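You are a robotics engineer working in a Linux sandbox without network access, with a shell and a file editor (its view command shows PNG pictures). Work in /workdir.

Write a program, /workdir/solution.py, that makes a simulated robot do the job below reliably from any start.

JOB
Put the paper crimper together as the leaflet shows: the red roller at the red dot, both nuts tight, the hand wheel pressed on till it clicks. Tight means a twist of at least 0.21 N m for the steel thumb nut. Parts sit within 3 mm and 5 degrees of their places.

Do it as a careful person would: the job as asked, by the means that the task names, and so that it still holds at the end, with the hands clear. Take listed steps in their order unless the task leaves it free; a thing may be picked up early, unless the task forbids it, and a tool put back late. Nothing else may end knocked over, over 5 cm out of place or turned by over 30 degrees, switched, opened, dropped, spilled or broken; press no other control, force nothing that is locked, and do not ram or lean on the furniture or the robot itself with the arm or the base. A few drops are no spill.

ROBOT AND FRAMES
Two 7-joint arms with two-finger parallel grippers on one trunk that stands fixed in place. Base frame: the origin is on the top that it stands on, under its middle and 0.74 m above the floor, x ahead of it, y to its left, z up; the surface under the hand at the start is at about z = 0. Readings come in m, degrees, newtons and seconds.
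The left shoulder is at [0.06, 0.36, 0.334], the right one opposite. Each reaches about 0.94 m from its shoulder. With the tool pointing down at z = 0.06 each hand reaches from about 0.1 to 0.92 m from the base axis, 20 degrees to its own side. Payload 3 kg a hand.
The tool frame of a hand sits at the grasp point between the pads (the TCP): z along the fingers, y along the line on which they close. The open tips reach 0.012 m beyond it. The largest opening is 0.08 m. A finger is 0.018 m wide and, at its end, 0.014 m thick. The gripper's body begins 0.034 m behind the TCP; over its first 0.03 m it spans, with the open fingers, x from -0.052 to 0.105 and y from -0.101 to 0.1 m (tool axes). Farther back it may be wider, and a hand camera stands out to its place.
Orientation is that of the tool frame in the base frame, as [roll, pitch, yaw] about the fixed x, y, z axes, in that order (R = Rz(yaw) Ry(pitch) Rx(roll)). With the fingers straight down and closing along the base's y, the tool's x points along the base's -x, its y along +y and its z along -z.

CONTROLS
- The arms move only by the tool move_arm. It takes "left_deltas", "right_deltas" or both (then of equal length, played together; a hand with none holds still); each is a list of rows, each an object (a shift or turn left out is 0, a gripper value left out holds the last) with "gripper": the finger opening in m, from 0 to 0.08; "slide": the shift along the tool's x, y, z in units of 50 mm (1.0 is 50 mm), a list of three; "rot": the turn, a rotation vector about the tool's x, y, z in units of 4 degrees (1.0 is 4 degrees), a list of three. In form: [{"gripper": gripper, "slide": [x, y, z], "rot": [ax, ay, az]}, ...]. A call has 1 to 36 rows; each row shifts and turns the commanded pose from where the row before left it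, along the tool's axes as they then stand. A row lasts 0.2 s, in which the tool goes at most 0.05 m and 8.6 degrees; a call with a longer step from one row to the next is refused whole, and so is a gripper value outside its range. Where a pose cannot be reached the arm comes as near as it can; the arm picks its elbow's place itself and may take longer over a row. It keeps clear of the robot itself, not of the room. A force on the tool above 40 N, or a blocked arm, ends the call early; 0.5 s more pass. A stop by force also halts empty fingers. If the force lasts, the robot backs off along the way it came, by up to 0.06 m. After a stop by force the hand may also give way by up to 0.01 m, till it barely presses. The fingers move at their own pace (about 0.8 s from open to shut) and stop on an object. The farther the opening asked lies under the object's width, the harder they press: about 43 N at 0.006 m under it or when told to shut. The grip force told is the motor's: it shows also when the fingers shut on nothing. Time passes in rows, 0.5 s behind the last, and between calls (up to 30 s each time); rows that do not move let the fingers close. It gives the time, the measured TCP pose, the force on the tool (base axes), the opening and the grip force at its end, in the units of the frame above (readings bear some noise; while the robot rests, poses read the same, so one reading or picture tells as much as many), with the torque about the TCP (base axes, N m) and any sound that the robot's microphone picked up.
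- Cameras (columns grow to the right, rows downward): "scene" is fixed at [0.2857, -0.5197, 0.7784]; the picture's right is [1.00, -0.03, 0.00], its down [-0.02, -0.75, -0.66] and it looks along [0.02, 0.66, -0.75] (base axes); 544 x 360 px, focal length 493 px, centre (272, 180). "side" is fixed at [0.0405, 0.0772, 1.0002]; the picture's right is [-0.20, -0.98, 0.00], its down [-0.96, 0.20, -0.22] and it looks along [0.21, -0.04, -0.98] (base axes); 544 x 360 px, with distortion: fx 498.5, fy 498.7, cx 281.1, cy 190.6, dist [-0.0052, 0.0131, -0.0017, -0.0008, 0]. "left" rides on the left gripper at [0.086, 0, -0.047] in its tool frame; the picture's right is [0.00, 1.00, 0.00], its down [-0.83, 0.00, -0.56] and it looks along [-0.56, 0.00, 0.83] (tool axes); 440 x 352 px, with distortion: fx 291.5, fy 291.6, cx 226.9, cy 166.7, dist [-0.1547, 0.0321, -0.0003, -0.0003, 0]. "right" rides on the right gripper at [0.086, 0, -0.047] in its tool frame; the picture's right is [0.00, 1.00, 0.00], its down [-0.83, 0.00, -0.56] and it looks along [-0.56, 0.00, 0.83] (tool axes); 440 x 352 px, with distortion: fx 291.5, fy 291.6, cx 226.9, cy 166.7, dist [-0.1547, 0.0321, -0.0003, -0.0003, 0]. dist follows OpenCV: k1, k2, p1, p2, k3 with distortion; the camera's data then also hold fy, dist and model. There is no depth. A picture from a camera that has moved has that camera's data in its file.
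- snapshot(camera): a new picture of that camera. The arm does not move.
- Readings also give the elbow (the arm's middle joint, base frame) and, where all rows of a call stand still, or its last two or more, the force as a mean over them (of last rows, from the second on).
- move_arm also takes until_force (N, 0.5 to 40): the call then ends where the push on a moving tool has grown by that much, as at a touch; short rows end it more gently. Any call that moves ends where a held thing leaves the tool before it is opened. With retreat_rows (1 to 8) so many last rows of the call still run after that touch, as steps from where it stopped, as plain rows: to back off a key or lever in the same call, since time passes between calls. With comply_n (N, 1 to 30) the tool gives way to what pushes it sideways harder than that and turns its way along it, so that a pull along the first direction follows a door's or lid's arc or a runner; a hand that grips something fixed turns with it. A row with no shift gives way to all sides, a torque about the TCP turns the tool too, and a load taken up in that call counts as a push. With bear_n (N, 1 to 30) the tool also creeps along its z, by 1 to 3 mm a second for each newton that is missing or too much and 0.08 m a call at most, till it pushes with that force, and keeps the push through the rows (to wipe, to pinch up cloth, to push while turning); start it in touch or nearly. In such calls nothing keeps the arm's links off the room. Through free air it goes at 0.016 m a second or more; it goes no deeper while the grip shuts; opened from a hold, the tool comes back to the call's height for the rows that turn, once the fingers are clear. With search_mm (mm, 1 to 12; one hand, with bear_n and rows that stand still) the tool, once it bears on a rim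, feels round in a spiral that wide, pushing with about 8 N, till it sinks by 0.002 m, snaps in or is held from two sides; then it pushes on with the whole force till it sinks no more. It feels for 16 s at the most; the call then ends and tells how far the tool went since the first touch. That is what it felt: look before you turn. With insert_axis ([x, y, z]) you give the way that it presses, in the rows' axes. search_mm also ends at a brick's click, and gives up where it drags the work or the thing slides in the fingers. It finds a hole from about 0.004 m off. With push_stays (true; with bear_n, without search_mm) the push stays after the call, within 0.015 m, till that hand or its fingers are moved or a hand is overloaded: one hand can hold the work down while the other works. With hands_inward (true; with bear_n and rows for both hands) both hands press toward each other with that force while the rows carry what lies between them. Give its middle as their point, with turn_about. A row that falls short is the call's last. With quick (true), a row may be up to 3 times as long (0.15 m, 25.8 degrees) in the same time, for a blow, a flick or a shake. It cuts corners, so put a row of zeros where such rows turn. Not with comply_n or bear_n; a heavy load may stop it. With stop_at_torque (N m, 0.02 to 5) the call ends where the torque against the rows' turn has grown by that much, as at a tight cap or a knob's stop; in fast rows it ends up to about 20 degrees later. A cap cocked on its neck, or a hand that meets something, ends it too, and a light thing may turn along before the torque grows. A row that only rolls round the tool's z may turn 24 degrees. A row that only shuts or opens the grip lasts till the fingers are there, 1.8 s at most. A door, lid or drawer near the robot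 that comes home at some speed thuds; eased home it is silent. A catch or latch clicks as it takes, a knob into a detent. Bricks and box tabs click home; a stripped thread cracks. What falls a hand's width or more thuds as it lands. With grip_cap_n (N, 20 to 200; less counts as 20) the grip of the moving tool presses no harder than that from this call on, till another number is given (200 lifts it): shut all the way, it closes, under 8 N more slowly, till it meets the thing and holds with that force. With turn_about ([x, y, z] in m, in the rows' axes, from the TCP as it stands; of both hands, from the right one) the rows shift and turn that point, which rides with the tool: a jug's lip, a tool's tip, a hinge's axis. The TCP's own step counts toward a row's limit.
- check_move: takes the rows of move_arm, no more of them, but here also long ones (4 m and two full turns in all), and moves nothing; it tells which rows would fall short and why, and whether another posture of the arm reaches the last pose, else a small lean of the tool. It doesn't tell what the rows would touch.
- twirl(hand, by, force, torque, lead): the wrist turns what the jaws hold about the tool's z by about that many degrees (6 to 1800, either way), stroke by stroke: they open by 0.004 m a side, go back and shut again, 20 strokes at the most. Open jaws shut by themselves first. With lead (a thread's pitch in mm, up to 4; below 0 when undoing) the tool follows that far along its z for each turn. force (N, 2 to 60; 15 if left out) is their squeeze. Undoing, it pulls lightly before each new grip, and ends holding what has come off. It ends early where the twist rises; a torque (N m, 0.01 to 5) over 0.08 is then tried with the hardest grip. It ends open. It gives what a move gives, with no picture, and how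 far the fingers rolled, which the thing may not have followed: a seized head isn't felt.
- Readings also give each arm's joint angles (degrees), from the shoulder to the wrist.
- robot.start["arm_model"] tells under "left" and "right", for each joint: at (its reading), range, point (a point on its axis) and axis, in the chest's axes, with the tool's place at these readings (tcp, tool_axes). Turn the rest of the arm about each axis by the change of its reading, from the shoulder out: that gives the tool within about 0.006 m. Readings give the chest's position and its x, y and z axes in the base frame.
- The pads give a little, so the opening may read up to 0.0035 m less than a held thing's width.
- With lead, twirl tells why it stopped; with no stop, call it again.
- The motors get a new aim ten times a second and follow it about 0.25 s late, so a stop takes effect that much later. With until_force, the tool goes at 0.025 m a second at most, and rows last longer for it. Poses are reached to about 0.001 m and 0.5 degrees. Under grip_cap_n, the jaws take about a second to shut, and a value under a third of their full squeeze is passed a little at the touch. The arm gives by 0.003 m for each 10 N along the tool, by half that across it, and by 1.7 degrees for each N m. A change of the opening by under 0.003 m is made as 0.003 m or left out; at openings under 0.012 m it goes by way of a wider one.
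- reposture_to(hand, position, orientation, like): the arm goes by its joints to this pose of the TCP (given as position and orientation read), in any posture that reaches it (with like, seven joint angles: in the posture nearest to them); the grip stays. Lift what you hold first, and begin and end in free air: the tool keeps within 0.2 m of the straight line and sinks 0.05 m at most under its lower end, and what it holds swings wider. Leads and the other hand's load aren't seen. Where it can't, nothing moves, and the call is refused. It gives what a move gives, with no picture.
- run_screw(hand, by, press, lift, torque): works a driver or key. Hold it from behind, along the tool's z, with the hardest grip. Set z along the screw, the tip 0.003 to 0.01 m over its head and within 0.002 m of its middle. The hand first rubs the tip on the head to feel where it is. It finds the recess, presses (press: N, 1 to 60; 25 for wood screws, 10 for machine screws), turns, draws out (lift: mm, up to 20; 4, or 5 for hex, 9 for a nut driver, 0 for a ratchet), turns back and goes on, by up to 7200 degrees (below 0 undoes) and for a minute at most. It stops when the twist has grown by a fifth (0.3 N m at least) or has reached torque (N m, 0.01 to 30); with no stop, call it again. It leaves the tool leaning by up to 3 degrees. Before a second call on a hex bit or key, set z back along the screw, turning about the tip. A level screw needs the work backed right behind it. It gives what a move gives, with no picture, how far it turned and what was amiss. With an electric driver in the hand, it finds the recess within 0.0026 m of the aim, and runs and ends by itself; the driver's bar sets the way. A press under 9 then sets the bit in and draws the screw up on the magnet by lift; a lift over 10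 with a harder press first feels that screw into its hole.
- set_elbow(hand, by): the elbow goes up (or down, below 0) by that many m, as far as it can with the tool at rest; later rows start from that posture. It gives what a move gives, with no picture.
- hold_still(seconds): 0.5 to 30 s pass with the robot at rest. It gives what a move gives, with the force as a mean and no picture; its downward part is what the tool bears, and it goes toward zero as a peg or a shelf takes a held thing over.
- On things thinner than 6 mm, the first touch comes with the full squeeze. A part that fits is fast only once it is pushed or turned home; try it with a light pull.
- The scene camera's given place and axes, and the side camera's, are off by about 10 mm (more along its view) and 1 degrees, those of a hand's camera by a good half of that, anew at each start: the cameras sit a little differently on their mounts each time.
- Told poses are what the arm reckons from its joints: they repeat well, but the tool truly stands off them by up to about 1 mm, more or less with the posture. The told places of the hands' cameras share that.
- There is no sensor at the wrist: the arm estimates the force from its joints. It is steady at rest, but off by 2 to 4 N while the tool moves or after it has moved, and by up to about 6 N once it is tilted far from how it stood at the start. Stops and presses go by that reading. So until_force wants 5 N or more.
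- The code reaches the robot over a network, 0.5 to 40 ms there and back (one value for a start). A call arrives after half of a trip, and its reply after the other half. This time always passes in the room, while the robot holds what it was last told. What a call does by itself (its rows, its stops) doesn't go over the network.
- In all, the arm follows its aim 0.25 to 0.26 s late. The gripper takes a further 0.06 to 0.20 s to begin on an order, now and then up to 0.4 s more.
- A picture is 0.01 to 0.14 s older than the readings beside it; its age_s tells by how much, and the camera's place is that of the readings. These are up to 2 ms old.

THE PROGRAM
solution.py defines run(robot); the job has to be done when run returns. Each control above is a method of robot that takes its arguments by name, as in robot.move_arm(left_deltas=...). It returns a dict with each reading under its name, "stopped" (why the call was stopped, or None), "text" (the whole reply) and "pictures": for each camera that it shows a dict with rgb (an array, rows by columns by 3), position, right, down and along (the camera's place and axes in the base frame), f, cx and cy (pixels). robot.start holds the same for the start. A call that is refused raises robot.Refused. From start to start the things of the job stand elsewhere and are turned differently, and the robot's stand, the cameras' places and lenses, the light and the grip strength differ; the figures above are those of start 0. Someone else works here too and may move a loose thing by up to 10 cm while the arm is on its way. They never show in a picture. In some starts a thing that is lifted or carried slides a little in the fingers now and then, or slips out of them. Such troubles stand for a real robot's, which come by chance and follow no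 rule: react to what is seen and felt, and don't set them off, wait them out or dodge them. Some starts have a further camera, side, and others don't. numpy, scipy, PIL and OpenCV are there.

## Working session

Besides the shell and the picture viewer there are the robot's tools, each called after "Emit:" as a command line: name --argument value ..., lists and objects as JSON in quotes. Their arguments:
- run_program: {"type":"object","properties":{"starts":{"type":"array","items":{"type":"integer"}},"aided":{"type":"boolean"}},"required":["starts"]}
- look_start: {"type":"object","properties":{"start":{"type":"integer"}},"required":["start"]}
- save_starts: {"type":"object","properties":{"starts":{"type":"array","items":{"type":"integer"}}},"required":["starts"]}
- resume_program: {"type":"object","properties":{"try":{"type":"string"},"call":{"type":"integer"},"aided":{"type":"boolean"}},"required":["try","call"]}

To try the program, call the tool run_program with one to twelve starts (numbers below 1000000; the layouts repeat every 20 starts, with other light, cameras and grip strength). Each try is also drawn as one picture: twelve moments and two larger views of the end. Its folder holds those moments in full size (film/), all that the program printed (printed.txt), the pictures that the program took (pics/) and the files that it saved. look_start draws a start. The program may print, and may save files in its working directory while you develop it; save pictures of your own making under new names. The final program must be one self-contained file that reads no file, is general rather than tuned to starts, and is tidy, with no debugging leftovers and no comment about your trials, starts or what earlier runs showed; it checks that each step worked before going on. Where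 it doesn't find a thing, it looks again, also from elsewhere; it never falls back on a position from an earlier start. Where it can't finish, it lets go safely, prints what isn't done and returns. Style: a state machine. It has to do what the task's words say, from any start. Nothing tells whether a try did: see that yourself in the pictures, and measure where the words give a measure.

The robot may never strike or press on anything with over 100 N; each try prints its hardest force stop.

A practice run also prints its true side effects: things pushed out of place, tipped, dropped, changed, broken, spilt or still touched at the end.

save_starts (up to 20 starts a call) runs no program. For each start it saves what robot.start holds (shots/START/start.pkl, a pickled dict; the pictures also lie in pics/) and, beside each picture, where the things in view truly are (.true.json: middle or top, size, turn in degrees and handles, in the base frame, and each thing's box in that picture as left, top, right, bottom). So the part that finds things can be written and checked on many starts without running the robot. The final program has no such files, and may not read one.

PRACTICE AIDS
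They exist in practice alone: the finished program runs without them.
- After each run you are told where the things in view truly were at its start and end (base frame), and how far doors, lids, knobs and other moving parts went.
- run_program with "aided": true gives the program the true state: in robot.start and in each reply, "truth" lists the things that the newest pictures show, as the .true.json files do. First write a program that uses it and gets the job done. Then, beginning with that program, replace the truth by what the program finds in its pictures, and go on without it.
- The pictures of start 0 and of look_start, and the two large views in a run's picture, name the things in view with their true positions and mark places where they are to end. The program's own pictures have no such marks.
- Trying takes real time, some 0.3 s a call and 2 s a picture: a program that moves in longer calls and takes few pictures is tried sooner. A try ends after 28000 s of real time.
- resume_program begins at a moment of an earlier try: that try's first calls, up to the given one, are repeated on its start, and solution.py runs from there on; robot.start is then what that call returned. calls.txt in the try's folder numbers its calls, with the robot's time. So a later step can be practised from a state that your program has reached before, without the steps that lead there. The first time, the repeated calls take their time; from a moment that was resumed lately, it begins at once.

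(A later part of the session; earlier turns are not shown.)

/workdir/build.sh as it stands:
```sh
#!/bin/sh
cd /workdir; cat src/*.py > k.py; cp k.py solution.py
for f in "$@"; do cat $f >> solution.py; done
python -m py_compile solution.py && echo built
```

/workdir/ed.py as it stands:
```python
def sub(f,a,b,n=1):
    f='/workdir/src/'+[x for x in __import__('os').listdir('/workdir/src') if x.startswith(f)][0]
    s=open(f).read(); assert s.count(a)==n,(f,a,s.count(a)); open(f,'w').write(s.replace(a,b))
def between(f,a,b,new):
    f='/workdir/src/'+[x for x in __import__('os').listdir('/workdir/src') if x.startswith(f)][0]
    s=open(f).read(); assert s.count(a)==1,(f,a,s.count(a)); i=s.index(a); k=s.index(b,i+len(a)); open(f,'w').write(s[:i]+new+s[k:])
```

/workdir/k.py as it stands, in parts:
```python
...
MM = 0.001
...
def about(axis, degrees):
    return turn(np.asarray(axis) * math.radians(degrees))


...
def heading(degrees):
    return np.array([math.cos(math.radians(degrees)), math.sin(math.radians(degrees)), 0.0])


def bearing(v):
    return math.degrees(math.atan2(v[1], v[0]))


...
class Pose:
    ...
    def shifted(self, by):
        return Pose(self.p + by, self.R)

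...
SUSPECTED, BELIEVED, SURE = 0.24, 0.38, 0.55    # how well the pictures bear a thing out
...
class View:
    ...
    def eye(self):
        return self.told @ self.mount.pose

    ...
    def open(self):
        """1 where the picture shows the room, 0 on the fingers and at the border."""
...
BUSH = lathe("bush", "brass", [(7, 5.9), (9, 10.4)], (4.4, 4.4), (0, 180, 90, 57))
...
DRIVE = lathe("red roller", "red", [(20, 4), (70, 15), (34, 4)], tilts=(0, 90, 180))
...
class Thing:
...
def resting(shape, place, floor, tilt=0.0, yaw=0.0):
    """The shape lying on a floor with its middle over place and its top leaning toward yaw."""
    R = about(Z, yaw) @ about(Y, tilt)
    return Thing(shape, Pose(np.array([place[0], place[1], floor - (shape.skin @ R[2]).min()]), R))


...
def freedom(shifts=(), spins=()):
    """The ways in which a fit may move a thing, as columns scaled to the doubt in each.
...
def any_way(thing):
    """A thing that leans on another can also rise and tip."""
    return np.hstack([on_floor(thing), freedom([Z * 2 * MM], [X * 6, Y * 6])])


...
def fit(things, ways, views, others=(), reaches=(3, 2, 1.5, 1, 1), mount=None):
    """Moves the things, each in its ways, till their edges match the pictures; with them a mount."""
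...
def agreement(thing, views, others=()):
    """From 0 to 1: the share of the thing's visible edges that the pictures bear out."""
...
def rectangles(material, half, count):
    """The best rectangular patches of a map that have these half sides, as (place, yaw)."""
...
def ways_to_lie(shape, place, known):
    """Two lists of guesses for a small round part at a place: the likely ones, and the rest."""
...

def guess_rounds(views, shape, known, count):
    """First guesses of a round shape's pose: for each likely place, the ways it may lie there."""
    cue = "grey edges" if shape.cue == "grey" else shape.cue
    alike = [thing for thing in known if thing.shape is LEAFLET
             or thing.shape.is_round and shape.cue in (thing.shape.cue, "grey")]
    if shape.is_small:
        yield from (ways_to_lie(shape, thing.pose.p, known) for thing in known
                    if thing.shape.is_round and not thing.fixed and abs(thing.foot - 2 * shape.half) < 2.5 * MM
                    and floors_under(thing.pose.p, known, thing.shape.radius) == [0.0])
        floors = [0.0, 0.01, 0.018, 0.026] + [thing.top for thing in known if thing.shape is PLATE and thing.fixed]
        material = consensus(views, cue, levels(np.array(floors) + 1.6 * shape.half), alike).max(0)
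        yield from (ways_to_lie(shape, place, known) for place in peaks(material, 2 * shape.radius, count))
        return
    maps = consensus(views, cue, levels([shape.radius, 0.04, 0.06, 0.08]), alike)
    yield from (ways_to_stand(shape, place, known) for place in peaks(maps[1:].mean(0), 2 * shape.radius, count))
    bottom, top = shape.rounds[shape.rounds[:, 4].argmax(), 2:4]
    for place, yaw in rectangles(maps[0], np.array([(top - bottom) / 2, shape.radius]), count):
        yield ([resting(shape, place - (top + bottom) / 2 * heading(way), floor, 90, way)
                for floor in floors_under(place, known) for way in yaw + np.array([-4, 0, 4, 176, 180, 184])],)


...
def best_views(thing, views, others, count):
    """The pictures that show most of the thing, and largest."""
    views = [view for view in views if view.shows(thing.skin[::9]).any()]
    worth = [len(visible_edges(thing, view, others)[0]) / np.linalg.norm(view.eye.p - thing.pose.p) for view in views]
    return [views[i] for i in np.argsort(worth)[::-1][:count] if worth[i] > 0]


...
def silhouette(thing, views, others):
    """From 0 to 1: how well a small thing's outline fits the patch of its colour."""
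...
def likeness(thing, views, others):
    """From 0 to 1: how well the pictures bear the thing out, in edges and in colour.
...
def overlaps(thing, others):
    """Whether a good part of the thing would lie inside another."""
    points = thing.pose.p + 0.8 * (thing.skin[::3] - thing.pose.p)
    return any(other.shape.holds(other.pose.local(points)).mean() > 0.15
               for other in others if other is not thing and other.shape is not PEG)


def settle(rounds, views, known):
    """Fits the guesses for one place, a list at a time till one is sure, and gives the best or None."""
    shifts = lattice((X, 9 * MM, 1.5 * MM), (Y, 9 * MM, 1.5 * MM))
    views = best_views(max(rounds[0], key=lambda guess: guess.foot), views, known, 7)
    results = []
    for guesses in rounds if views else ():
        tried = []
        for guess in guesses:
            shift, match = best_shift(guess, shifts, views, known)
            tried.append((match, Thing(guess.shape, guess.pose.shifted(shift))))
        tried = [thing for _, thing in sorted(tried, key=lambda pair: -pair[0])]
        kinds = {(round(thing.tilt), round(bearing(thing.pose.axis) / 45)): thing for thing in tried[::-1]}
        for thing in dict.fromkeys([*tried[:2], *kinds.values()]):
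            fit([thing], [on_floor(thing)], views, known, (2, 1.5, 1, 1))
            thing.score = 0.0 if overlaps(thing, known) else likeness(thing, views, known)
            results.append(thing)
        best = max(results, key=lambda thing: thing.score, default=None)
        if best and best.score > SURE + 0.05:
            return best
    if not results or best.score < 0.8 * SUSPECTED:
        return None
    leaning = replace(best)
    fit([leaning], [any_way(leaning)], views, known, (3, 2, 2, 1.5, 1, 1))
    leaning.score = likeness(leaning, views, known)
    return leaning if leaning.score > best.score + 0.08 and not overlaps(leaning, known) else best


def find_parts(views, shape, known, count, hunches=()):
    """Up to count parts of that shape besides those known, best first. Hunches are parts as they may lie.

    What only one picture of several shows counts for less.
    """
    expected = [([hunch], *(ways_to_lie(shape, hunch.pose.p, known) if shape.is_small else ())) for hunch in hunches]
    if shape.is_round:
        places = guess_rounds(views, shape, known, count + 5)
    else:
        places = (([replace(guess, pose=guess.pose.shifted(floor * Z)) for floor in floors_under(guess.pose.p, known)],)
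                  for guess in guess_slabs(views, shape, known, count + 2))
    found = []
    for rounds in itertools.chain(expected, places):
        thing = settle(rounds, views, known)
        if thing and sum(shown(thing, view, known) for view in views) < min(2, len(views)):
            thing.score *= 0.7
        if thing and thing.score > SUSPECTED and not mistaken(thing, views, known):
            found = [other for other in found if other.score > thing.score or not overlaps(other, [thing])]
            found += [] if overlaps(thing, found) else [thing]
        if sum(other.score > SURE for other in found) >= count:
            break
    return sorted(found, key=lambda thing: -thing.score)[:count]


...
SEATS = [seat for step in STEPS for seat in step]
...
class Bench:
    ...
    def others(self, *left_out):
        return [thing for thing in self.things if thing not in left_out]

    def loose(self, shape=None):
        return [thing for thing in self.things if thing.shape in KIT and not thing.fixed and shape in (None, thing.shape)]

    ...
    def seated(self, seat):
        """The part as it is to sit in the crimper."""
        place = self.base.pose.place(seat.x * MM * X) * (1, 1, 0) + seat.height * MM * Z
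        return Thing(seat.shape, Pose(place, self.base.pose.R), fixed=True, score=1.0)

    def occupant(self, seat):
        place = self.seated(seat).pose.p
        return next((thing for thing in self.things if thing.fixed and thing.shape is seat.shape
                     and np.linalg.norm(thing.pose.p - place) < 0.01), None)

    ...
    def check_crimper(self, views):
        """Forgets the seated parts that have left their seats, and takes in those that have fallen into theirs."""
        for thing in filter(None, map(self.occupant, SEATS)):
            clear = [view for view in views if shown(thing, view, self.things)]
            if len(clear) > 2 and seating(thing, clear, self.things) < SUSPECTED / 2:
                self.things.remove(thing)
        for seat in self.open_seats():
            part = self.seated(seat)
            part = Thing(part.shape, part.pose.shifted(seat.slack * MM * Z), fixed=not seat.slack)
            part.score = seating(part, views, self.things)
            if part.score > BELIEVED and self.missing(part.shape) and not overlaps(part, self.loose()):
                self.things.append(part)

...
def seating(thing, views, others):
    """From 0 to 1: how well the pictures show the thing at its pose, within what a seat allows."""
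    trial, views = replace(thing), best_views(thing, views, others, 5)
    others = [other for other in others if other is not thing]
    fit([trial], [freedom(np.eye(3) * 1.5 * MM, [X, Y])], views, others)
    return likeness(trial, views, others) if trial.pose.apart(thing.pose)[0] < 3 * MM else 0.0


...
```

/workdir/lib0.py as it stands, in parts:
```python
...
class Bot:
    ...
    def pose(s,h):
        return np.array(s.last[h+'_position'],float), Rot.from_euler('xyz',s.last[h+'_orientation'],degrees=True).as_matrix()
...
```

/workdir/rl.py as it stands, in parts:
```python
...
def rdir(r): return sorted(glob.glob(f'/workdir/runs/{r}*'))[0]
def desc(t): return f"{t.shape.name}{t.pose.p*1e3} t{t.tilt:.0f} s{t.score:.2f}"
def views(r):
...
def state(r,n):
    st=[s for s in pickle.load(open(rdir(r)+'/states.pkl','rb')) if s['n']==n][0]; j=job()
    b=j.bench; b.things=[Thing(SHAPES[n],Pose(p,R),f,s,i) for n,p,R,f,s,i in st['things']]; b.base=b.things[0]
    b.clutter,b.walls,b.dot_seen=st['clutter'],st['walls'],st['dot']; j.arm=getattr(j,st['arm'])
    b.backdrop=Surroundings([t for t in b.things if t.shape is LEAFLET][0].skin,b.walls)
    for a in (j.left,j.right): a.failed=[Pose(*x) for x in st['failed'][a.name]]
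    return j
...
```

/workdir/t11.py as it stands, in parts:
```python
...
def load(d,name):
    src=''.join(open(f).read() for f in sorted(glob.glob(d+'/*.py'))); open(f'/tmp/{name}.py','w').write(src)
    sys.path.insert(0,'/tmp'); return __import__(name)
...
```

```bash
cd /workdir && cat src/80*; cat rl.py; cat t35.py
```

```text
# ---------------------------------------------------------------- the job

PATIENCE = 8            # setbacks or detours in a row after which the job is given up
SEATED = 2 * MM         # how far over its seat a part may rest
TOUCH = 7               # N
TIGHT = 0.21            # N m
THREAD = 1.25 * MM      # the pitch of the studs


class Job:
    """A state machine: each state is a method that does one thing and gives the next state."""

    def __init__(self, robot):
        self.robot = robot
        self.left, self.right = Arm(robot, "left"), Arm(robot, "right")
        self.left.twin, self.right.twin = self.right, self.left
        self.arm = self.right
        self.bench = Bench()
        self.errand = None
        self.suspect = None
        self.held = None
        self.hold = None
        self.setbacks = 0
        self.detours = 0
        self.searches = 0
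        self.pulls = 0
        self.firm = 0
        self.doubts = []

    def run(self):
        state = self.begin
        while state:
            try:
                state = state()
            except (Setback, ValueError, self.robot.Refused) as trouble:
                print(f"{state.__name__}: {trouble}")
                self.setbacks += 1
                state = self.recover if self.setbacks <= PATIENCE else self.give_up

    # -- helpers

    @property
    def plan(self):
        return self.errand.plan

    def arms(self):
        """What it costs to use each arm."""
        return {self.arm: 0.0, self.arm.twin: 1.5}

    def park(self, arm):
        if np.abs(arm.q - arm.parked).max() > 3:
            travel(arm, arm.chain.forward(arm.parked)[0], arm.parked, self.bench.around())

    def use(self, arm):
        self.park(arm.twin)
        self.arm = arm

    def make_round(self, arm):
        """Pictures of the whole bench."""
        self.use(arm)
        swivel, stops = ROUNDS[arm.name]
        poses = [Pose(np.array([x, y, 0.3 + 0.015 * (self.searches % 3)]), tool_axes(yaw, -10 - 6 * (self.searches % 3)))
                 for x, y, yaw in stops]
        travel(arm, poses[0], arm.chain.posture(poses[0], swivel), self.bench.around())
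        arm.grip(0.08)
        views = []
        for pose in poses:
            arm.feel(pose, 0.045)
            views.append(arm.look())
        return views

    def look_closely(self, thing):
        """Pictures of a thing from several sides."""
        stops = viewpoints(self.bench, thing, self.arm)
        if len(stops) < 2 and len(other := viewpoints(self.bench, thing, self.arm.twin)) > len(stops):
            self.use(self.arm.twin)
            stops = other
        views = []
        for stance in stops:
            travel(self.arm, stance.tool, stance.q, self.bench.around())
            descend(self.arm, stance, 0.0)
            views.append(self.arm.look())
        return views

    def still_holding(self):
        return abs(self.arm.opening - self.hold.width) < self.hold.play

    def held_now(self):
        """The held part where it is now."""
        if not self.still_holding():
            raise Setback(f"the {self.held.shape.name} is not in the hand")
        self.held.pose = self.arm.tool @ self.hold.pose
        return self.held

    def tool_for(self, pose):
        """The hand's pose that has the held part at this pose, its foot exactly so even if the hand leans."""
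        tool = pose @ self.hold.pose.inverse()
        foot = self.hold.pose.place(-self.held.shape.half * Z)
        return tool.shifted((self.arm.aim.R - self.arm.tool.R) @ foot)

    def let_go(self):
        """Opens the fingers and rises off the part, which is a thing on the bench again."""
        thing, self.held = self.held_now(), None
        self.bench.things.append(thing)
        self.arm.grip(self.plan.put.opening)
        return thing

    def is_down(self):
        """Whether the held part is as low as its seat lets it go, allowing for a slide in the fingers."""
        thing = self.held_now()
        over = thing.pose.p[2] - self.plan.put.thing.p[2] - (SEATED if thing.shape.half < 0.03 else 4 * SEATED)
        if 0 < over < 0.012:
            drop = sag(thing, self.arm.look())
            if drop > 1.5 * MM:
                self.hold.pose = self.hold.pose.shifted(-drop * self.arm.tool.R[2])
                over -= drop
        return over < 0

    def twists(self, middle):
        """Turns the nut on in small steps with the hardest grip, and gives the twist after each as felt in letting go.

        The pads carry most on the nut's flats, so the steps sweep over some of these.
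        """
        arm = self.arm
        arm.move(Pose(middle.p, middle.R @ about(Z, -35)))
        for angle in range(-28, 36, 7):
            arm.grip(0.0)
            arm.feel(Pose(middle.p, middle.R @ about(Z, angle)), 2 * MM, sweep=3.6)
            strained = arm.moment
            arm.grip(self.plan.put.opening)
            yield (strained - arm.moment)[2]

    def clicked(self):
        return any(word in self.arm.heard for word in ("snap", "click"))

    def back_off(self, thing):
        self.arm.move(self.arm.aim.shifted(max(0.045, thing.top + 0.03 - self.arm.tool.p[2]) * Z), 0.012)

    # -- finding out

    def begin(self):
        """Gets to know the bench and the cameras."""
        views = self.make_round(self.left) + self.make_round(self.right)
        if not self.bench.learn(views):
            self.searches += 1
            raise Setback("the crimper's base is not found")
        self.bench.complete(views)
        self.bench.clutter = find_clutter(views, self.bench.things)
        return self.choose

    def survey(self):
        """Looks over the bench again: first with the arm at work, and with the other if a part is still missing."""
        self.searches += 1
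        bench, views = self.bench, []
        for arm in (self.arm, self.arm.twin):
            views += self.make_round(arm)
            bench.check(views)
            bench.check_crimper(views)
            bench.complete(views)
            if not any(map(bench.missing, KIT)):
                break
        return self.choose

    def inspect(self):
        """Finds out from near how a doubtful part lies, and whether it is one at all."""
        thing, bench = self.suspect, self.bench
        views = self.look_closely(thing)
        found = find_parts(views, thing.shape, bench.others(thing), 1, [thing]) if views else [thing]
        if not found or views and found[0].score < BELIEVED:
            bench.refute([thing])
            raise Setback(f"no {thing.shape.name} shows where one was expected")
        bench.things = [*bench.others(thing), replace(found[0], inspected=True)]
        return self.choose

    def choose(self):
        """Decides which part goes where next."""
        seats = self.bench.open_seats()
        if not seats:
            return self.finish
        if seats[0].shape is DRIVE and not self.bench.dot_seen:
            raise Setback("the red dot is not found")
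        if not self.bench.loose(seats[0].shape):
            self.bench.refuted.clear()
            raise Setback(f"no {seats[0].shape.name} is found")
        self.errand = next_errand(self.bench, seats, self.arms())
        if self.errand is None:
            self.bench.refute([part for part in self.bench.loose(seats[0].shape) if not part.inspected])
            self.left.failed, self.right.failed = [], []
            raise Setback(f"there is no way to bring the {seats[0].label} to its place")
        thing = self.plan.thing
        doubtful = thing.score < (SURE if thing.shape.is_small else BELIEVED + 0.04) or not upright(thing)
        if thing.shape.is_round and doubtful and not thing.inspected:
            self.suspect = thing
            return self.inspect
        self.detours += self.errand.seat is None
        return self.approach if self.detours <= 2 * PATIENCE else self.give_up

    # -- fetching a part

    def approach(self):
        """Brings the open hand over the part, and makes sure that all still lies as it did."""
        arm, thing, pick, bench = self.plan.arm, self.plan.thing, self.plan.pick, self.bench
        self.use(arm)
        travel(arm, pick.tool, pick.q, bench.around())
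        arm.grip(pick.opening)
        if gone := bench.check([arm.look()]):
            raise Setback(f"the {gone[0].shape.name} is no longer where it was")
        descend(arm, pick, max(0.045, thing.top + 0.03 - pick.tool.p[2]))
        view, before = arm.look(), thing.pose
        if gone := bench.check([view]):
            raise Setback(f"the {gone[0].shape.name} is no longer where it was")
        fit([thing], [on_floor(thing, 2 * MM)], [view], bench.things)
        distance, angle = before.apart(thing.pose)
        if distance > 3 * MM or angle > 8:
            self.detours += 1
            return self.choose
        change = thing.pose @ before.inverse()
        pick.tool, pick.thing = change @ pick.tool, change @ pick.thing
        return self.grasp

    def grasp(self):
        """Shuts the fingers on the part and lifts it."""
        arm, thing, pick, hold = self.arm, self.plan.thing, self.plan.pick, self.plan.hold
        arm.move(pick.tool.shifted(max(8 * MM, thing.top + 0.015 - pick.tool.p[2]) * Z), 0.015)
        if arm.feel(pick.tool, 3 * MM, until_force=10) and arm.tool.apart(pick.tool)[0] > 2.5 * MM:
            arm.failed.append(pick.tool)
            raise Setback(f"the fingers met something beside the {thing.shape.name}")
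        measured = arm.tool.inverse() @ pick.thing
        arm.grip(0.0)
        if abs(arm.opening - hold.width) > hold.play:
            thing.inspected, thing.score = False, 0.0
            raise Setback(f"the fingers did not get the {thing.shape.name}")
        # The pads centre the part and square it to themselves; in their plane it stays as it was.
        lean = rotvec_of(measured.R @ hold.pose.R.T)[1]
        place = np.array([measured.p[0], hold.pose.p[1], measured.p[2]])
        self.hold = replace(hold, pose=Pose(place, turn(lean * Y) @ hold.pose.R), width=arm.opening)
        self.held, arm.heard = thing, ""
        self.bench.things.remove(thing)
        arm.move(arm.aim.shifted(0.024 * Z), 4 * MM)
        return self.carry

    def carry(self):
        """Takes the part to above where it is to go."""
        put = self.plan.put
        travel(self.arm, put.tool, put.q, self.bench.around(), self.hold.pose.place(self.held_now().shape.skin))
        self.held_now()
        return self.insert if self.errand.seat else self.lay

    def lay(self):
        """Sets the part down on the table."""
        arm, put = self.arm, self.plan.put
        descend(arm, put, 0.015)
        arm.feel(self.tool_for(put.thing).shifted(-3 * MM * Z), 2 * MM, until_force=TOUCH - 1)
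        thing = self.let_go()
        self.back_off(thing)
        thing.inspected, thing.score = False, 0.0
        if thing.foot < 5 * MM:
            thing.pose = settled(thing.shape, thing.pose).pose
        self.suspect = thing
        return self.inspect

    # -- putting it in its place

    def insert(self):
        """Lowers the part into its seat, and feels round for it where it rests too high."""
        arm, put, seat = self.arm, self.plan.put, self.errand.seat
        part = self.bench.seated(seat)
        standing = np.vstack([thing.skin for thing in self.bench.things if thing.fixed and thing.shape is not LEAFLET])
        entry = standing[level_gaps(standing, part.skin) < 3 * MM, 2].max() - part.foot - seat.slack * MM
        descend(arm, put, entry + 0.025)
        arm.move(self.tool_for(put.thing).shifted((entry + 0.012) * Z), 0.008)
        goal = self.tool_for(put.thing)
        for reach in (0, 4, 7, 11):
            if reach:
                arm.play([{}, {}], bear_n=10, search_mm=reach, insert_axis=(-arm.tool.R[2]).tolist())
                goal = arm.aim.shifted((put.thing.p - self.held_now().pose.p) * Z)
            if not reach or not self.is_down():
                arm.feel(goal.shifted(-6 * MM * Z), (2 if entry < 0.04 else 4) * MM, until_force=TOUCH)
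            if self.is_down():
                return {NUT: self.screw, WHEEL: self.press}.get(seat.shape, self.release)
        raise Setback(f"the {seat.label} does not go in")

    def screw(self):
        """Runs the nut down its stud till it resists or must be down."""
        arm, nut = self.arm, self.plan.thing
        if self.held:
            self.let_go()
            self.firm = self.pulls = 0
        start, way = arm.aim, (nut.pose.p - self.bench.seated(self.errand.seat).pose.p)[2]
        turns, stopped = arm.twirl(2.0 if way > THREAD else 1.0, THREAD, 1.4 * TIGHT, self.plan.put.opening)
        nut.pose = nut.pose.shifted(-np.clip(way, 0.0, turns * THREAD) * Z)
        arm.move(Pose(nut.pose.p - start.R @ self.hold.pose.p, start.R))
        return self.tighten if stopped or way < THREAD else self.screw

    def tighten(self):
        """Pulls at the nut till it has twice stood more than the twist that counts as tight."""
        twists = []
        for twist in self.twists(self.arm.aim):
            twists.append(twist)
            self.firm += twist > 1.2 * TIGHT
            if self.firm == 2:
                break
        self.pulls += 1
        if self.firm < 2 and self.pulls < PATIENCE:
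            return self.screw if np.mean(twists) < TIGHT / 3 else self.tighten
        if self.firm < 2:
            self.doubts.append("a thumb nut slipped in the fingers before it stood the twist asked for")
        self.back_off(self.plan.thing)
        return self.verify

    def press(self):
        """Presses the hand wheel on till it clicks, if need be with the fingertips."""
        arm = self.arm
        for force in (20, 28):
            if not self.clicked():
                arm.feel(arm.aim.shifted(-0.016 * Z), 1.5 * MM, until_force=force)
        thing = self.let_go()
        self.back_off(thing)
        if not self.clicked():
            arm.grip(0.0)
            top = Pose(thing.pose.p + (thing.shape.half + 0.012) * Z, swing(arm.aim.axis, -Z) @ arm.aim.R)
            arm.move(top.shifted(0.01 * Z))
            arm.feel(top.shifted(-0.016 * Z), 1.5 * MM, until_force=33)
            self.back_off(thing)
        if not self.clicked():
            self.doubts.append("the hand wheel was pressed hard, but no click was heard")
        return self.verify

    def release(self):
        self.back_off(self.let_go())
        return self.verify

    def verify(self):
        """Looks whether the part sits in its place."""
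        thing, seat, bench = self.plan.thing, self.errand.seat, self.bench
        part, views = bench.seated(seat), [self.arm.look()]
        thing.pose = part.pose
        if seating(thing, views, bench.things) < SUSPECTED:
            views += self.look_closely(thing)
        bench.things.remove(thing)
        if seating(part, views, bench.things) < SUSPECTED:
            raise Setback(f"the {seat.label} is not in its place")
        bench.things.append(part)
        bench.look_for_dot(views)
        print(f"{seat.label}: in place")
        self.setbacks = self.detours = 0
        return self.choose

    # -- when something goes wrong, and at the end

    def recover(self):
        """Frees the hand, laying aside what it holds, and has the bench looked at again."""
        arm, bench = self.arm, self.bench
        if self.held and self.still_holding():
            thing, pick = self.held_now(), self.plan.pick
            if flat(arm.tool.p - pick.tool.p) < 0.01 and arm.tool.apart(pick.tool)[1] < 3 and not arm.shuns(pick.tool):
                arm.failed.append(pick.tool)
                self.errand = Errand(replace(self.plan, put=pick))
                return self.lay
            tilt = angle_between(pick.thing.axis, Z) if thing.shape.is_round else 0.0
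            put = first(best_stance(arm, Goals(goals).candidates(self.hold, bench.around()))
                        for goals in (table_goals(bench, thing, [(tilt, 0.0)]), [(pick.thing, 0.0)]))
            if put is None:
                return self.give_up
            self.errand = Errand(replace(self.plan, put=put))
            return self.carry
        self.held = None
        if arm.tool.p[2] < TRAVEL_LEVEL:
            arm.grip(max(arm.opening, self.plan.pick.opening if self.errand else 0.0))
            arm.feel(arm.aim.shifted(0.04 * Z), 0.01)
        return self.survey if bench.base else self.begin

    def give_up(self):
        """Sets down what is in the hand, as softly as can be."""
        arm = self.arm
        try:
            if self.held and self.still_holding():
                arm.feel(arm.aim.shifted(-self.held_now().foot * Z), 4 * MM, until_force=TOUCH)
                self.back_off(self.let_go())
        except (Setback, self.robot.Refused) as trouble:
            print(f"give_up: {trouble}")
        return self.finish

    def finish(self):
        """Takes the hands away and tells how the job stands."""
        for arm in (self.arm, self.arm.twin):
            try:
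                self.park(arm)
            except (Setback, self.robot.Refused) as trouble:
                print(f"finish: {trouble}")
        missing = [seat.label for seat in SEATS if not (self.bench.base and self.bench.occupant(seat))]
        print(f"Not done: {', '.join(missing)}." if missing else "The crimper is put together.")
        for doubt in self.doubts:
            print(f"Not confirmed: {doubt}.")
        return None


def run(robot):
    Job(robot).run()
from k import *
import pickle,glob,time
np.set_printoptions(precision=1,suppress=True,linewidth=200)
SHAPES={s.name:s for s in (BASE,PLATE,BLOCK,LEAFLET,BUSH,NUT,WHEEL,SLEEVE,DRIVE,IDLER,PEG)}
TN={BUSH:'brass bush',NUT:'steel thumb nut',WHEEL:'hand wheel',SLEEVE:'spacer sleeve',DRIVE:'drive roller',IDLER:'idle roller',PLATE:'bearing plate',BLOCK:'parts block'}
def rdir(r): return sorted(glob.glob(f'/workdir/runs/{r}*'))[0]
def desc(t): return f"{t.shape.name}{t.pose.p*1e3} t{t.tilt:.0f} s{t.score:.2f}"
def views(r):
    raw=pickle.load(open(rdir(r)+'/views.pkl','rb')); M={}
    for x in raw[::-1]:
        if x['hand'] not in M: m=M[x['hand']]=Mount(); m.correct(x['err']); m.grey=x['grey']
    out=[]
    for x in raw:
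        v=View(x['pic'],M[x['hand']],Pose(x['p'],x['R']),x['w']); v.tag,v.n,v.truth,v.hand=x['tag'],x['n'],x['truth'],x['hand']
        v.things=[Thing(SHAPES[n],Pose(p,R),f) for n,p,R,f in x['things']]
        v.held=x['held'] and Thing(SHAPES[x['held'][0]],v.tool@Pose(*x['held'][1:])); out.append(v)
    return out
def true_of(t,truth):
    c=[x for x in (truth or []) if x['name']==TN.get(t.shape)]
    return min(c,key=lambda x:np.linalg.norm(x['centre']-t.pose.p)) if c else None
class R_: pass
def job(i=0):
    r=R_(); r.start=pickle.load(open(f'/workdir/shots/{i}/start.pkl','rb')); return Job(r)
def state(r,n):
    st=[s for s in pickle.load(open(rdir(r)+'/states.pkl','rb')) if s['n']==n][0]; j=job()
    b=j.bench; b.things=[Thing(SHAPES[n],Pose(p,R),f,s,i) for n,p,R,f,s,i in st['things']]; b.base=b.things[0]
    b.clutter,b.walls,b.dot_seen=st['clutter'],st['walls'],st['dot']; j.arm=getattr(j,st['arm'])
    b.backdrop=Surroundings([t for t in b.things if t.shape is LEAFLET][0].skin,b.walls)
    for a in (j.left,j.right): a.failed=[Pose(*x) for x in st['failed'][a.name]]
    return j
def pdesc(e):
    if e is None: return 'NONE'
    p=e.plan; yp=lambda s:f"y{bearing(np.cross(Z,s.tool.R[:,1])*-1):.0f} p{math.degrees(math.asin(np.clip(-s.tool.R[2,0],-1,1))):.0f} c{s.cost:.1f}"
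    return f"{p.arm.name[0]} {desc(p.thing)[:-6]} -> {e.seat and (e.seat.label,e.seat.x) or f'table{p.put.thing.p*1e3} t{angle_between(p.put.thing.axis,Z):.0f}'} cost {p.cost:.1f} | {yp(p.pick)} | {yp(p.put)}"
def topview(b,label=''):
    S=700; im=np.full((int(.78*S),int(1.0*S),3),235,np.uint8); px=lambda p:np.c_[(0.64-p[:,1])*S,(0.73-p[:,0])*S].astype(int)
    C={BUSH:(0,170,220),NUT:(130,130,130),WHEEL:(0,0,0),SLEEVE:(60,60,60),DRIVE:(0,0,220),IDLER:(200,150,100),PLATE:(0,200,0),BASE:(0,110,0),BLOCK:(110,160,200),LEAFLET:(220,200,200),PEG:(0,0,0)}
    for t in sorted(b.things,key=lambda t:t.top if t.shape is not BASE else .018):
        for part in t.shape.body: cv2.fillConvexPoly(im,cv2.convexHull(px(t.pose.place(part))),C[t.shape])
        if t.shape.is_round and not upright(t): cv2.putText(im,'%.0f'%t.tilt,tuple(px(t.pose.p[None])[0]+[8,0]),0,.4,(255,0,0))
    for u in px(b.clutter): cv2.circle(im,tuple(u),2,(255,0,255),-1)
    cv2.circle(im,tuple(px(np.zeros((1,3)))[0]),int(.085*S),(0,0,0),1); x=int((.64-b.walls[1])*S); cv2.line(im,(x,0),(x,999),(0,0,0))
    cv2.putText(im,label,(10,20),0,.6,(0,0,0)); return im
from rl import *; from mont import mont
A=views('034_start14'); ims=[]
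for lo,hi,p,k in ((46,66,(.408,.06,.02),3),(407,421,(.474,.037,.023),3)):
    V=[v for v in A if lo<v.n<=hi]; t=Thing(BUSH,Pose(np.array(p),np.eye(3)))
    for v in best_views(t,V,[],k):
        c=v.project(t.pose.p); s=90 if lo<100 else 270; ims.append(cv2.resize(np.clip(cv2.getRectSubPix(v.image,(s,s),tuple(map(float,c)))[:,:,::-1]*130,0,255).astype(np.uint8),(270,270),interpolation=cv2.INTER_CUBIC))
mont(ims,'/tmp/m.png',3,1.2)
print([(x['name'],x['centre'],x['tilt'],x['yaw']) for x in V[-1].truth if 'roller' in x['name']])
```

```bash
cd /workdir && cat > t36.py <<'EOF'
from rl import *
A=views('034_start14')
print([(v.n,v.tag) for v in A if 30<v.n<80])
V=[v for v in A if 46<v.n<=66]
print([(x['name'],x['centre'],x['tilt'],x['yaw']) for x in V[-1].truth if 'bush' in x['name']])
print([s['n'] for s in pickle.load(open(rdir('034_start14')+'/states.pkl','rb'))])
things=V[-1].things
for t in things: print(desc(t),t.fixed)
j=state('034_start14',[s['n'] for s in pickle.load(open(rdir('034_start14')+'/states.pkl','rb')) if s['n']>=60][0])
b=j.bench
for t in b.things: print('  ',desc(t),t.fixed)
seat=SEATS[0]; occ=b.occupant(seat); print(occ and desc(occ))
known=b.others(occ)
t0=time.time()
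print('seating',seating(b.seated(seat),V,known))
r=settle(ways_to_lie(BUSH,b.seated(seat).pose.p,known),V,known); print(r and desc(r),time.time()-t0)
EOF
export OMP_NUM_THREADS=1 OPENBLAS_NUM_THREADS=1; timeout 300 python t36.py; grep -n "" runs/034_start14/log.txt | sed -n 1,60p | cut -c1-260
```

```text
[(32, 'begin'), (34, 'begin'), (37, 'approach'), (40, 'approach'), (50, 'survey'), (52, 'survey'), (54, 'survey'), (56, 'survey'), (58, 'survey'), (60, 'survey'), (62, 'survey'), (64, 'survey'), (66, 'survey'), (69, 'approach'), (72, 'approach')]
[('brass bush', [0.349, 0.028, 0.008], 0, -68.0), ('brass bush', [0.377, 0.371, 0.008], 0, -18.0), ('brass bush', [0.405, 0.057, 0.025], 78, 113.0), ('brass bush', [0.263, -0.054, 0.008], 0, -56.0)]
[34, 66, 85, 144, 158, 189, 239, 307, 321, 354, 376, 407, 457, 490, 539, 572, 621, 655, 704, 737]
base[408.3  75.2   9. ] t0 s0.00 True
plate[234.2 100.8   5. ] t0 s0.00 False
parts block[448.4 285.2  13. ] t0 s0.00 False
parts block[ 442.8 -117.8   13. ] t0 s0.00 False
leaflet[643.6  85.  132.7] t54 s0.00 True
red roller[494.3   8.   62. ] t0 s0.00 False
sleeve[ 485.1 -128.8   66. ] t0 s0.00 False
sleeve[479.3 316.2  66. ] t0 s0.00 False
hand wheel[493.4  67.   13.5] t0 s0.00 False
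idle roller[509.4 147.2  55. ] t0 s0.00 False
bush[377.2 371.3   8. ] t0 s0.00 False
bush[349.1  28.2   8. ] t0 s0.00 False
bush[263.  -53.6   8. ] t0 s0.00 False
nut[282.3 304.1   9. ] t0 s0.00 False
nut[225. -70.   9.] t0 s0.00 False
peg[ 485.1 -128.8   35. ] t0 s0.00 True
peg[479.3 316.2  35. ] t0 s0.00 True
   base[408.3  75.2   9. ] t0 s0.67 True
   plate[234.3 100.7   5. ] t0 s0.74 False
   parts block[448.3 285.3  13. ] t0 s0.67 False
   parts block[ 442.8 -117.8   13. ] t0 s0.70 False
   leaflet[643.6  85.  132.7] t54 s0.00 True
   red roller[493.9   8.1  62. ] t0 s0.69 False
   sleeve[ 485.2 -128.8   66. ] t0 s0.85 False
   sleeve[479.3 316.2  66. ] t0 s0.83 False
   hand wheel[493.5  66.9  13.5] t0 s0.55 False
   idle roller[509.3 147.   55. ] t0 s0.54 False
   bush[377.2 371.3   8. ] t0 s0.73 False
   bush[349.   28.2   8. ] t0 s0.73 False
   bush[263.  -53.4   8. ] t0 s0.52 False
   nut[282.3 304.2   9. ] t0 s0.67 False
   nut[225.1 -69.8   9. ] t0 s0.62 False
   peg[ 485.1 -128.8   35. ] t0 s0.00 True
   peg[479.3 316.2  35. ] t0 s0.00 True
   bush[408.3  59.7  19. ] t0 s0.43 True
bush[408.3  59.7  19. ] t0 s0.43
seating 0.4259612399175491
bush[406.5  57.1  26. ] t180 s0.36 5.037479877471924
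1:[0s c0] begin
2:[2s c1]      repos r [ 339.6 -420.7  549.8] w79.9 F [0.2, -0.4, -0.1]    
3:[3s c2]      repos l [339.9 360.  300.5] w79.9 F [-1.2, 0.4, 0.9]    
4:[3s c3]      move_ l [340.1 360.  300.5] w79.9 F [-1.0, 0.5, 0.9]    
5:[4s c4]      move_ l [340.1 359.8 299.5] w79.9 F [-1.1, 0.5, 1.1]    
6:[5s c6]      move_ l [339.6 169.7 299.5] w79.9 F [-0.9, 0.1, -0.6]    
7:[6s c8]      move_ l [399.9 330.8 300.1] w79.9 F [-0.4, -0.6, -0.4]    
8:[8s c10]      move_ l [460.4 329.8 299.2] w79.9 F [-0.8, 0.0, 0.0]    
9:[9s c12]      move_ l [460.3 149.9 300.6] w79.9 F [-0.7, 0.3, -0.7]    
10:[10s c14]      repos l [359.6 329.4 620.1] w79.9 F [-0.8, -0.4, -0.4]    
11:[11s c15]      repos r [ 320.1 -149.6  299.5] w79.9 F [0.9, 1.3, -0.4]    
12:[11s c16]      move_ r [ 320.2 -149.9  299.8] w79.9 F [0.9, 1.3, -0.4]    
13:[12s c17]      move_ r [ 320.4 -150.   299.8] w79.9 F [1.3, 1.7, -0.6]    
14:[13s c19]      move_ r [319.9  50.3 300.9] w79.9 F [1.8, 0.6, 0.5]    
15:[14s c21]      move_ r [320.3 199.5 300.5] w79.9 F [1.4, 0.7, -0.1]    
16:[16s c23]      move_ r [339.9 170.2 300.8] w79.9 F [-0.6, 1.8, 1.9]    
17:[17s c25]      move_ r [380.   -1.1 298.2] w79.9 F [1.7, 0.5, 1.1]    
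18:[18s c27]      move_ r [ 379.  -179.   299.2] w79.9 F [0.9, -0.4, 0.0]    
19:[20s c29]      move_ r [ 420.5 -120.8  300.3] w79.9 F [-0.3, 0.2, 1.2]    
20:[21s c31]      move_ r [420.2 120.1 301.2] w79.9 F [1.5, -0.4, -0.8]    
21:[23s c33]      move_ r [380.1 119.6 300.4] w79.9 F [-1.3, 0.1, 0.7]    
22:[169s c34]   walls [747.6 533. ] dot True base [408.3  75.2   9. ] 89.9 plate[234.2 100.8   5. ] t0 s0.74; red roller[494.3   8.   62. ] t0 s0.69; sleeve[ 485.1 -128.8   66. ] t0 s0.85; sleeve[479.3 316.2  66. ] t0 s0.83; hand wheel[493.4  67.   13.5] t0 s0
23:[169s c34] choose
24:[186s c34]   PLAN 17s right bush[424.9  51.8  26. ] t0 s0.62 -> ('lower bush', -15.5) cost 3.8 hold [-0.5  0.  14. ] | yaw100 pit-8 o35 c0.2 | yaw120 pit-8 o35 c2.4
25:[186s c34] approach
26:[192s c35]      repos r [424.7  53.8 188. ] w79.9 F [1.5, 0.0, -0.1]    
27:[192s c36]      move_ r [424.7  53.8 187.8] w35.4 F [1.0, -0.3, -0.1]    
28:[194s c39]      move_ r [425.3  52.5  85. ] w35.4 F [-0.2, 0.0, 0.6]    
29:[196s c40]   err [-0.  -0.1  0. ]
30:[196s c40] grasp
31:[196s c41]      move_ r [424.1  52.9  49. ] w35.4 F [0.5, 0.0, -0.8]    
32:[197s c42]      move_ r [425.3  53.7  40.1] w35.4 F [0.6, 1.2, -0.8] {'until_force': 10}   
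33:[197s c43]      move_ r [425.3  53.7  40.1] w20.1 F [0.6, 1.3, -0.7]    
34:[198s c44]      move_ r [425.   53.4  64.4] w20.1 F [-1.0, 0.2, -1.5]    
35:[198s c44] carry
36:[199s c45]      move_ r [424.4  53.6 197.7] w20.1 F [1.0, -0.8, -1.9]    
37:[200s c46]      repos r [408.4  60.8 197.9] w0.0 F [0.3, -0.1, 0.6]  stopped (right hand): the held thing left the tool; the commanded pose is now the measured one thud 
38:[200s c46]   SETBACK the right arm was stopped on its way (stopped (right hand): the held thing left the tool; the commanded pose is now the measured one)
39:[200s c46] recover
40:[200s c46] survey
41:[200s c47]      repos r [ 319.8 -150.1  314.8] w0.0 F [1.9, -0.2, -0.8]    
42:[201s c48]      move_ r [ 319.9 -150.1  314.7] w79.9 F [1.9, -0.2, -0.8]    
43:[201s c49]      move_ r [ 319.9 -150.1  314.7] w79.9 F [1.8, -0.1, -0.8]    
44:[202s c51]      move_ r [320.   51.  316.1] w79.9 F [0.6, 1.6, -0.9]    
45:[203s c53]      move_ r [320.1 199.5 314.8] w79.9 F [1.2, -0.9, -2.1]    
46:[204s c55]      move_ r [339.8 169.7 315.4] w79.9 F [1.6, -0.2, 0.1]    
47:[205s c57]      move_ r [380.4  -0.6 314.9] w79.9 F [0.5, 2.4, -0.2]    
48:[206s c59]      move_ r [ 380.8 -180.2  314.5] w79.9 F [2.0, 1.3, 0.0]    
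49:[207s c61]      move_ r [ 419.5 -119.3  315. ] w79.9 F [-0.5, 0.7, -0.3]    
50:[208s c63]      move_ r [419.6 120.6 315.7] w79.9 F [-1.2, 0.6, -0.9]    
51:[209s c65]      move_ r [380.7 119.3 315.7] w79.9 F [0.4, 0.4, -1.3]    
52:[212s c66]   seating 0.43 bush[408.3  59.7  19. ] t0 s0.00 9
53:[213s c66]   walls [747.6 533. ] dot True base [408.3  75.2   9. ] 89.9 plate[234.3 100.7   5. ] t0 s0.74; red roller[493.9   8.1  62. ] t0 s0.69; sleeve[ 485.2 -128.8   66. ] t0 s0.85; sleeve[479.3 316.2  66. ] t0 s0.83; hand wheel[493.5  66.9  13.5] t0 s0
54:[213s c66] choose
55:[235s c66]   PLAN 22s right bush[349.   28.2   8. ] t0 s0.73 -> ('lower bush', 15.5) cost 5.5 hold [ 0.  0. 14.] | yaw10 pit-0 o35 c1.6 | yaw-110 pit-0 o35 c2.7
56:[235s c66] approach
57:[239s c67]      repos r [348.8  28.3 187. ] w79.9 F [1.3, -0.3, 0.8]    
58:[239s c68]      move_ r [348.8  28.3 187. ] w34.7 F [1.3, -0.3, 0.8]    
59:[240s c71]      move_ r [348.2  28.3  67. ] w34.7 F [1.5, 1.1, -1.2]    
60:[241s c72]   err [0.5 0.3 0. ]
```

```bash
cd /workdir && cat > t36.py <<'EOF'
from rl import *
A=views('034_start14')
V=[v for v in A if 46<v.n<=66]
j=state('034_start14',66)
b=j.bench
seat=SEATS[0]; occ=b.occupant(seat)
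known=b.others(occ)
W=best_views(occ,V,known,7)
res=[]
for yaw in range(0,360,15):
  for tilt in (57,78,90,102):
    t=Thing(BUSH,Pose(np.array([.405,.057,.025]),about(Z,yaw)@about(Y,tilt)))
    s0=likeness(t,W,known)
    fit([t],[any_way(t)],W,known,(3,2,2,1.5,1,1)); res.append((likeness(t,W,known),s0,yaw,tilt,desc(t),bearing(t.pose.axis),agreement(t,W,known),silhouette(t,W,known),overlaps(t,known)))
for r in sorted(res)[::-1][:10]: print(r)
t=replace(occ); fit([t],[freedom(np.eye(3) * 1.5 * MM, [X, Y])],W,known); print(desc(t),agreement(t,W,known),silhouette(t,W,known))
EOF
export OMP_NUM_THREADS=1 OPENBLAS_NUM_THREADS=1; timeout 300 python t36.py; grep -h "seating" runs/03[2-4]*/log.txt | grep bush | awk '{print $4,$5,$6,$7,$8,$NF}' | sort | head -80
```

```text
(np.float64(0.4814744105165711), np.float64(0.39521343369489526), 30, 90, 'bush[405.3  56.9  25.4] t79 s0.00', 42.89339348836604, np.float64(0.36395689054837044), np.float32(0.7593952), False)
(np.float64(0.4813457564501826), np.float64(0.33742576925345186), 15, 78, 'bush[405.4  57.   25.3] t78 s0.00', 41.886818785600724, np.float64(0.3646045597372182), np.float32(0.7588522), False)
(np.float64(0.48038067197235024), np.float64(0.32088908239282676), 15, 90, 'bush[405.3  56.9  25.3] t79 s0.00', 40.95023302060423, np.float64(0.3617959375268538), np.float32(0.75937927), False)
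(np.float64(0.4802390583524277), np.float64(0.4680062397549657), 45, 78, 'bush[405.4  56.9  25.3] t79 s0.00', 43.521108649389284, np.float64(0.3661066190737824), np.float32(0.7566229), False)
(np.float64(0.47978485558296424), np.float64(0.42589992984295866), 45, 90, 'bush[405.4  56.9  25.3] t79 s0.00', 43.28476010848329, np.float64(0.36253400512268513), np.float32(0.75822145), False)
(np.float64(0.4796082854908745), np.float64(0.36915215725150813), 60, 78, 'bush[405.4  56.9  25.3] t79 s0.00', 43.88163931724675, np.float64(0.3668012381875595), np.float32(0.75544924), False)
(np.float64(0.4795816899607397), np.float64(0.40901568690932505), 30, 78, 'bush[405.4  56.9  25.3] t78 s0.00', 42.940574307980555, np.float64(0.36417050386862293), np.float32(0.75699574), False)
(np.float64(0.4779346926227689), np.float64(0.352168089049298), 60, 90, 'bush[405.4  56.9  25.3] t79 s0.00', 43.674778123229835, np.float64(0.36085737610170837), np.float32(0.75700724), False)
(np.float64(0.4774253896774854), np.float64(0.37846998280102434), 45, 57, 'bush[405.4  56.9  25.5] t77 s0.00', 43.8415226110434, np.float64(0.3719348176125697), np.float32(0.7497496), False)
(np.float64(0.47588011494496724), np.float64(0.3401828421207524), 60, 57, 'bush[405.4  56.9  25.7] t76 s0.00', 44.54430953006753, np.float64(0.3749522541208915), np.float32(0.7460848), False)
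bush[406.8  58.1  20.8] t0 s0.43 0.4010792458041614 0.64439243
0.08 bush[408.3 59.7 19. ] 10
0.43 bush[408.3 59.7 19. ] 9
0.45 bush[408.3 59.7 19. ] 1
0.45 bush[408.3 59.7 19. ] 1
0.64 bush[408. 60.1 109. ] 1
0.64 bush[408. 60.1 109. ] 1
0.64 bush[408.2 159.4 109. ] 1
0.64 bush[408.2 159.4 109. ] 1
0.66 bush[308.1 90.8 109. ] 1
0.66 bush[308.1 90.8 109. ] 1
0.66 bush[408.1 159.3 109. ] 1
0.66 bush[408.1 159.3 109. ] 1
0.66 bush[408.2 190.4 109. ] 1
0.66 bush[408.2 190.4 109. ] 1
0.67 bush[308.1 59.8 19. ] 1
0.67 bush[308.1 59.8 19. ] 1
0.67 bush[408.1 190.3 109. ] 1
0.67 bush[408.1 190.3 109. ] 1
0.68 bush[358.1 59.5 109. ] 1
0.68 bush[358.1 59.5 109. ] 1
0.68 bush[358.1 90.5 109. ] 1
0.68 bush[358.1 90.5 109. ] 1
0.68 bush[407.9 91.1 109. ] 1
0.68 bush[407.9 91.1 109. ] 1
0.70 bush[308.1 59.8 109. ] 1
0.70 bush[308.1 59.8 109. ] 1
0.70 bush[358.1 59.5 109. ] 1
0.70 bush[358.1 59.5 109. ] 1
0.70 bush[408.2 190.4 19. ] 1
0.70 bush[408.2 190.4 19. ] 1
0.70 bush[408.8 90.9 19. ] 1
0.70 bush[408.8 90.9 19. ] 1
0.71 bush[358.1 59.5 19. ] 1
0.71 bush[358.1 59.5 19. ] 1
0.71 bush[408.9 59.9 19. ] 1
0.71 bush[408.9 59.9 19. ] 1
0.72 bush[308.1 90.8 19. ] 1
0.72 bush[308.1 90.8 19. ] 1
0.72 bush[358.1 59.5 19. ] 1
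0.72 bush[358.1 59.5 19. ] 1
0.72 bush[407.9 91.1 19. ] 1
0.72 bush[407.9 91.1 19. ] 1
0.72 bush[408.1 159.3 19. ] 1
0.72 bush[408.1 159.3 19. ] 1
0.72 bush[408.1 159.3 19. ] 1
0.72 bush[408.1 159.3 19. ] 1
0.72 bush[408.1 190.3 19. ] 1
0.72 bush[408.1 190.3 19. ] 1
0.72 bush[408.1 190.3 19. ] 1
0.72 bush[408.1 190.3 19. ] 1
0.72 bush[408.2 159.4 19. ] 1
0.72 bush[408.2 159.4 19. ] 1
0.72 bush[408.3 90.7 19. ] 1
0.72 bush[408.3 90.7 19. ] 1
0.72 bush[408.8 59.9 19. ] 1
0.72 bush[408.8 59.9 19. ] 1
0.73 bush[408. 60.1 19. ] 1
0.73 bush[408. 60.1 19. ] 1
0.73 bush[408.8 90.9 19. ] 1
0.73 bush[408.8 90.9 19. ] 1
0.75 bush[358.1 90.5 19. ] 1
0.75 bush[358.1 90.5 19. ] 1
0.77 bush[358.1 90.5 19. ] 1
0.77 bush[358.1 90.5 19. ] 1
```

```bash
cd /workdir && cat > /tmp/e.py <<'EOF'
from ed import *
sub('25','''    for place, yaw in rectangles(maps[0], np.array([(top - bottom) / 2, shape.radius]), count):
        yield ([resting(shape, place - (top + bottom) / 2 * heading(way), floor, 90, way)
                for floor in floors_under(place, known) for way in yaw + np.array([-4, 0, 4, 176, 180, 184])],)
''','''    for place, yaw in rectangles(maps[0], np.array([(top - bottom) / 2, shape.radius]), count):
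        yield ways_to_recline(shape, place, yaw, known)
''')
sub('25','''def guess_rounds(views, shape, known, count):''','''def ways_to_recline(shape, place, yaw, known):
    """As ways_to_lie for a long round part whose thickest piece lies along yaw: flat, or with one end propped up."""
    middle = shape.rounds[shape.rounds[:, 4].argmax(), 2:4].mean()
    return tuple([resting(shape, place - middle * heading(way), floor, tilt, way) for floor in floors_under(place, known)
                  for tilt in tilts for way in yaw + np.array([-4, 0, 4, 176, 180, 184])]
                 for tilts in ((90,), (66, 74, 82, 98, 106, 114)))


def guess_rounds(views, shape, known, count):''')
sub('25','''    leaning = replace(best)
    fit([leaning], [any_way(leaning)], views, known, (3, 2, 2, 1.5, 1, 1))
    leaning.score = likeness(leaning, views, known)
    return leaning if leaning.score > best.score + 0.08 and not overlaps(leaning, known) else best
''','''    leaning = [replace(thing) for thing in sorted(results, key=lambda thing: -thing.score)[:4]]
    for thing in leaning:
        fit([thing], [any_way(thing)], views, known, (3, 2, 2, 1.5, 1, 1))
        thing.score = 0.0 if overlaps(thing, known) else likeness(thing, views, known)
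    rival = max(leaning, key=lambda thing: thing.score)
    return rival if rival.score > best.score + 0.08 else best
''')
sub('25','''    expected = [([hunch], *(ways_to_lie(shape, hunch.pose.p, known) if shape.is_small else ())) for hunch in hunches]
''','''    expected = [([hunch], *(ways_to_lie(shape, hunch.pose.p, known) if shape.is_small else ())) for hunch in hunches]
''')
sub('70','''            part = Thing(part.shape, part.pose.shifted(seat.slack * MM * Z), fixed=not seat.slack)
            part.score = seating(part, views, self.things)
''','''            part.pose = part.pose.shifted(seat.slack * MM * Z)
            part.score = seating(part, views, self.things)
            part.fixed = not seat.slack and (part.score > SURE or not part.shape.is_small)
''')
sub('70','''        """Forgets the seated parts that have left their seats, and takes in those that have fallen into theirs."""''',
'''        """Forgets the seated parts that have left their seats, and takes in those that have fallen into theirs.

        Of these, one that has to be fastened or may sit askew counts as loose.
        """''')
EOF
python /tmp/e.py 2>&1 || PYTHONPATH=. python /tmp/e.py; ./build.sh; cat > t36.py <<'EOF'
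from rl import *
A=views('034_start14')
V=[v for v in A if 46<v.n<=66]
j=state('034_start14',66)
b=j.bench
seat=SEATS[0]; occ=b.occupant(seat)
known=b.others(occ)
t0=time.time()
print([desc(t) for t in find_parts(V,BUSH,known,1,[replace(occ,fixed=False)])],time.time()-t0)
print([desc(t) for t in find_parts(V,BUSH,known,1)],time.time()-t0)
print([(v.n,v.tag) for v in A if 376<v.n<460])
j=state('034_start14',407); b=j.bench
for lo,hi in ((376,407),(407,421),(421,457)):
    V=[v for v in A if lo<v.n<=hi and v.tag in('survey','inspect')]
    print([(x['name'],x['centre'],x['tilt'],x['yaw']) for x in V[-1].truth if 'drive' in x['name']],len(V))
    known=[t for t in b.things if t.shape is not DRIVE]
    t0=time.time()
    print([desc(t) for t in find_parts(V,DRIVE,known,1)],time.time()-t0)
EOF
export OMP_NUM_THREADS=1 OPENBLAS_NUM_THREADS=1; timeout 300 python t36.py
```

```text
built
['bush[406.3  57.6  26. ] t180 s0.37'] 9.101373672485352
['bush[406.3  57.6  26. ] t180 s0.37'] 15.011769771575928
[(380, 'approach'), (383, 'approach'), (399, 'inspect'), (403, 'inspect'), (407, 'inspect'), (411, 'inspect'), (416, 'inspect'), (421, 'inspect'), (428, 'survey'), (430, 'survey'), (432, 'survey'), (434, 'survey'), (436, 'survey'), (438, 'survey'), (440, 'survey'), (442, 'survey'), (444, 'survey'), (449, 'survey'), (451, 'survey'), (453, 'survey'), (455, 'survey'), (457, 'survey')]
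[('drive roller', [0.474, 0.037, 0.023], 108, -80.0)] 3
['red roller[453.3  46.5  20.7] t82 s0.25'] 5.291950464248657
[('drive roller', [0.474, 0.037, 0.023], 108, -80.0)] 3
['red roller[473.9  37.2  23.6] t108 s0.47'] 7.288558006286621
[('drive roller', [0.474, 0.037, 0.023], 108, -80.0)] 14
['red roller[460.6  39.3  26. ] t74 s0.50'] 14.799835681915283
```

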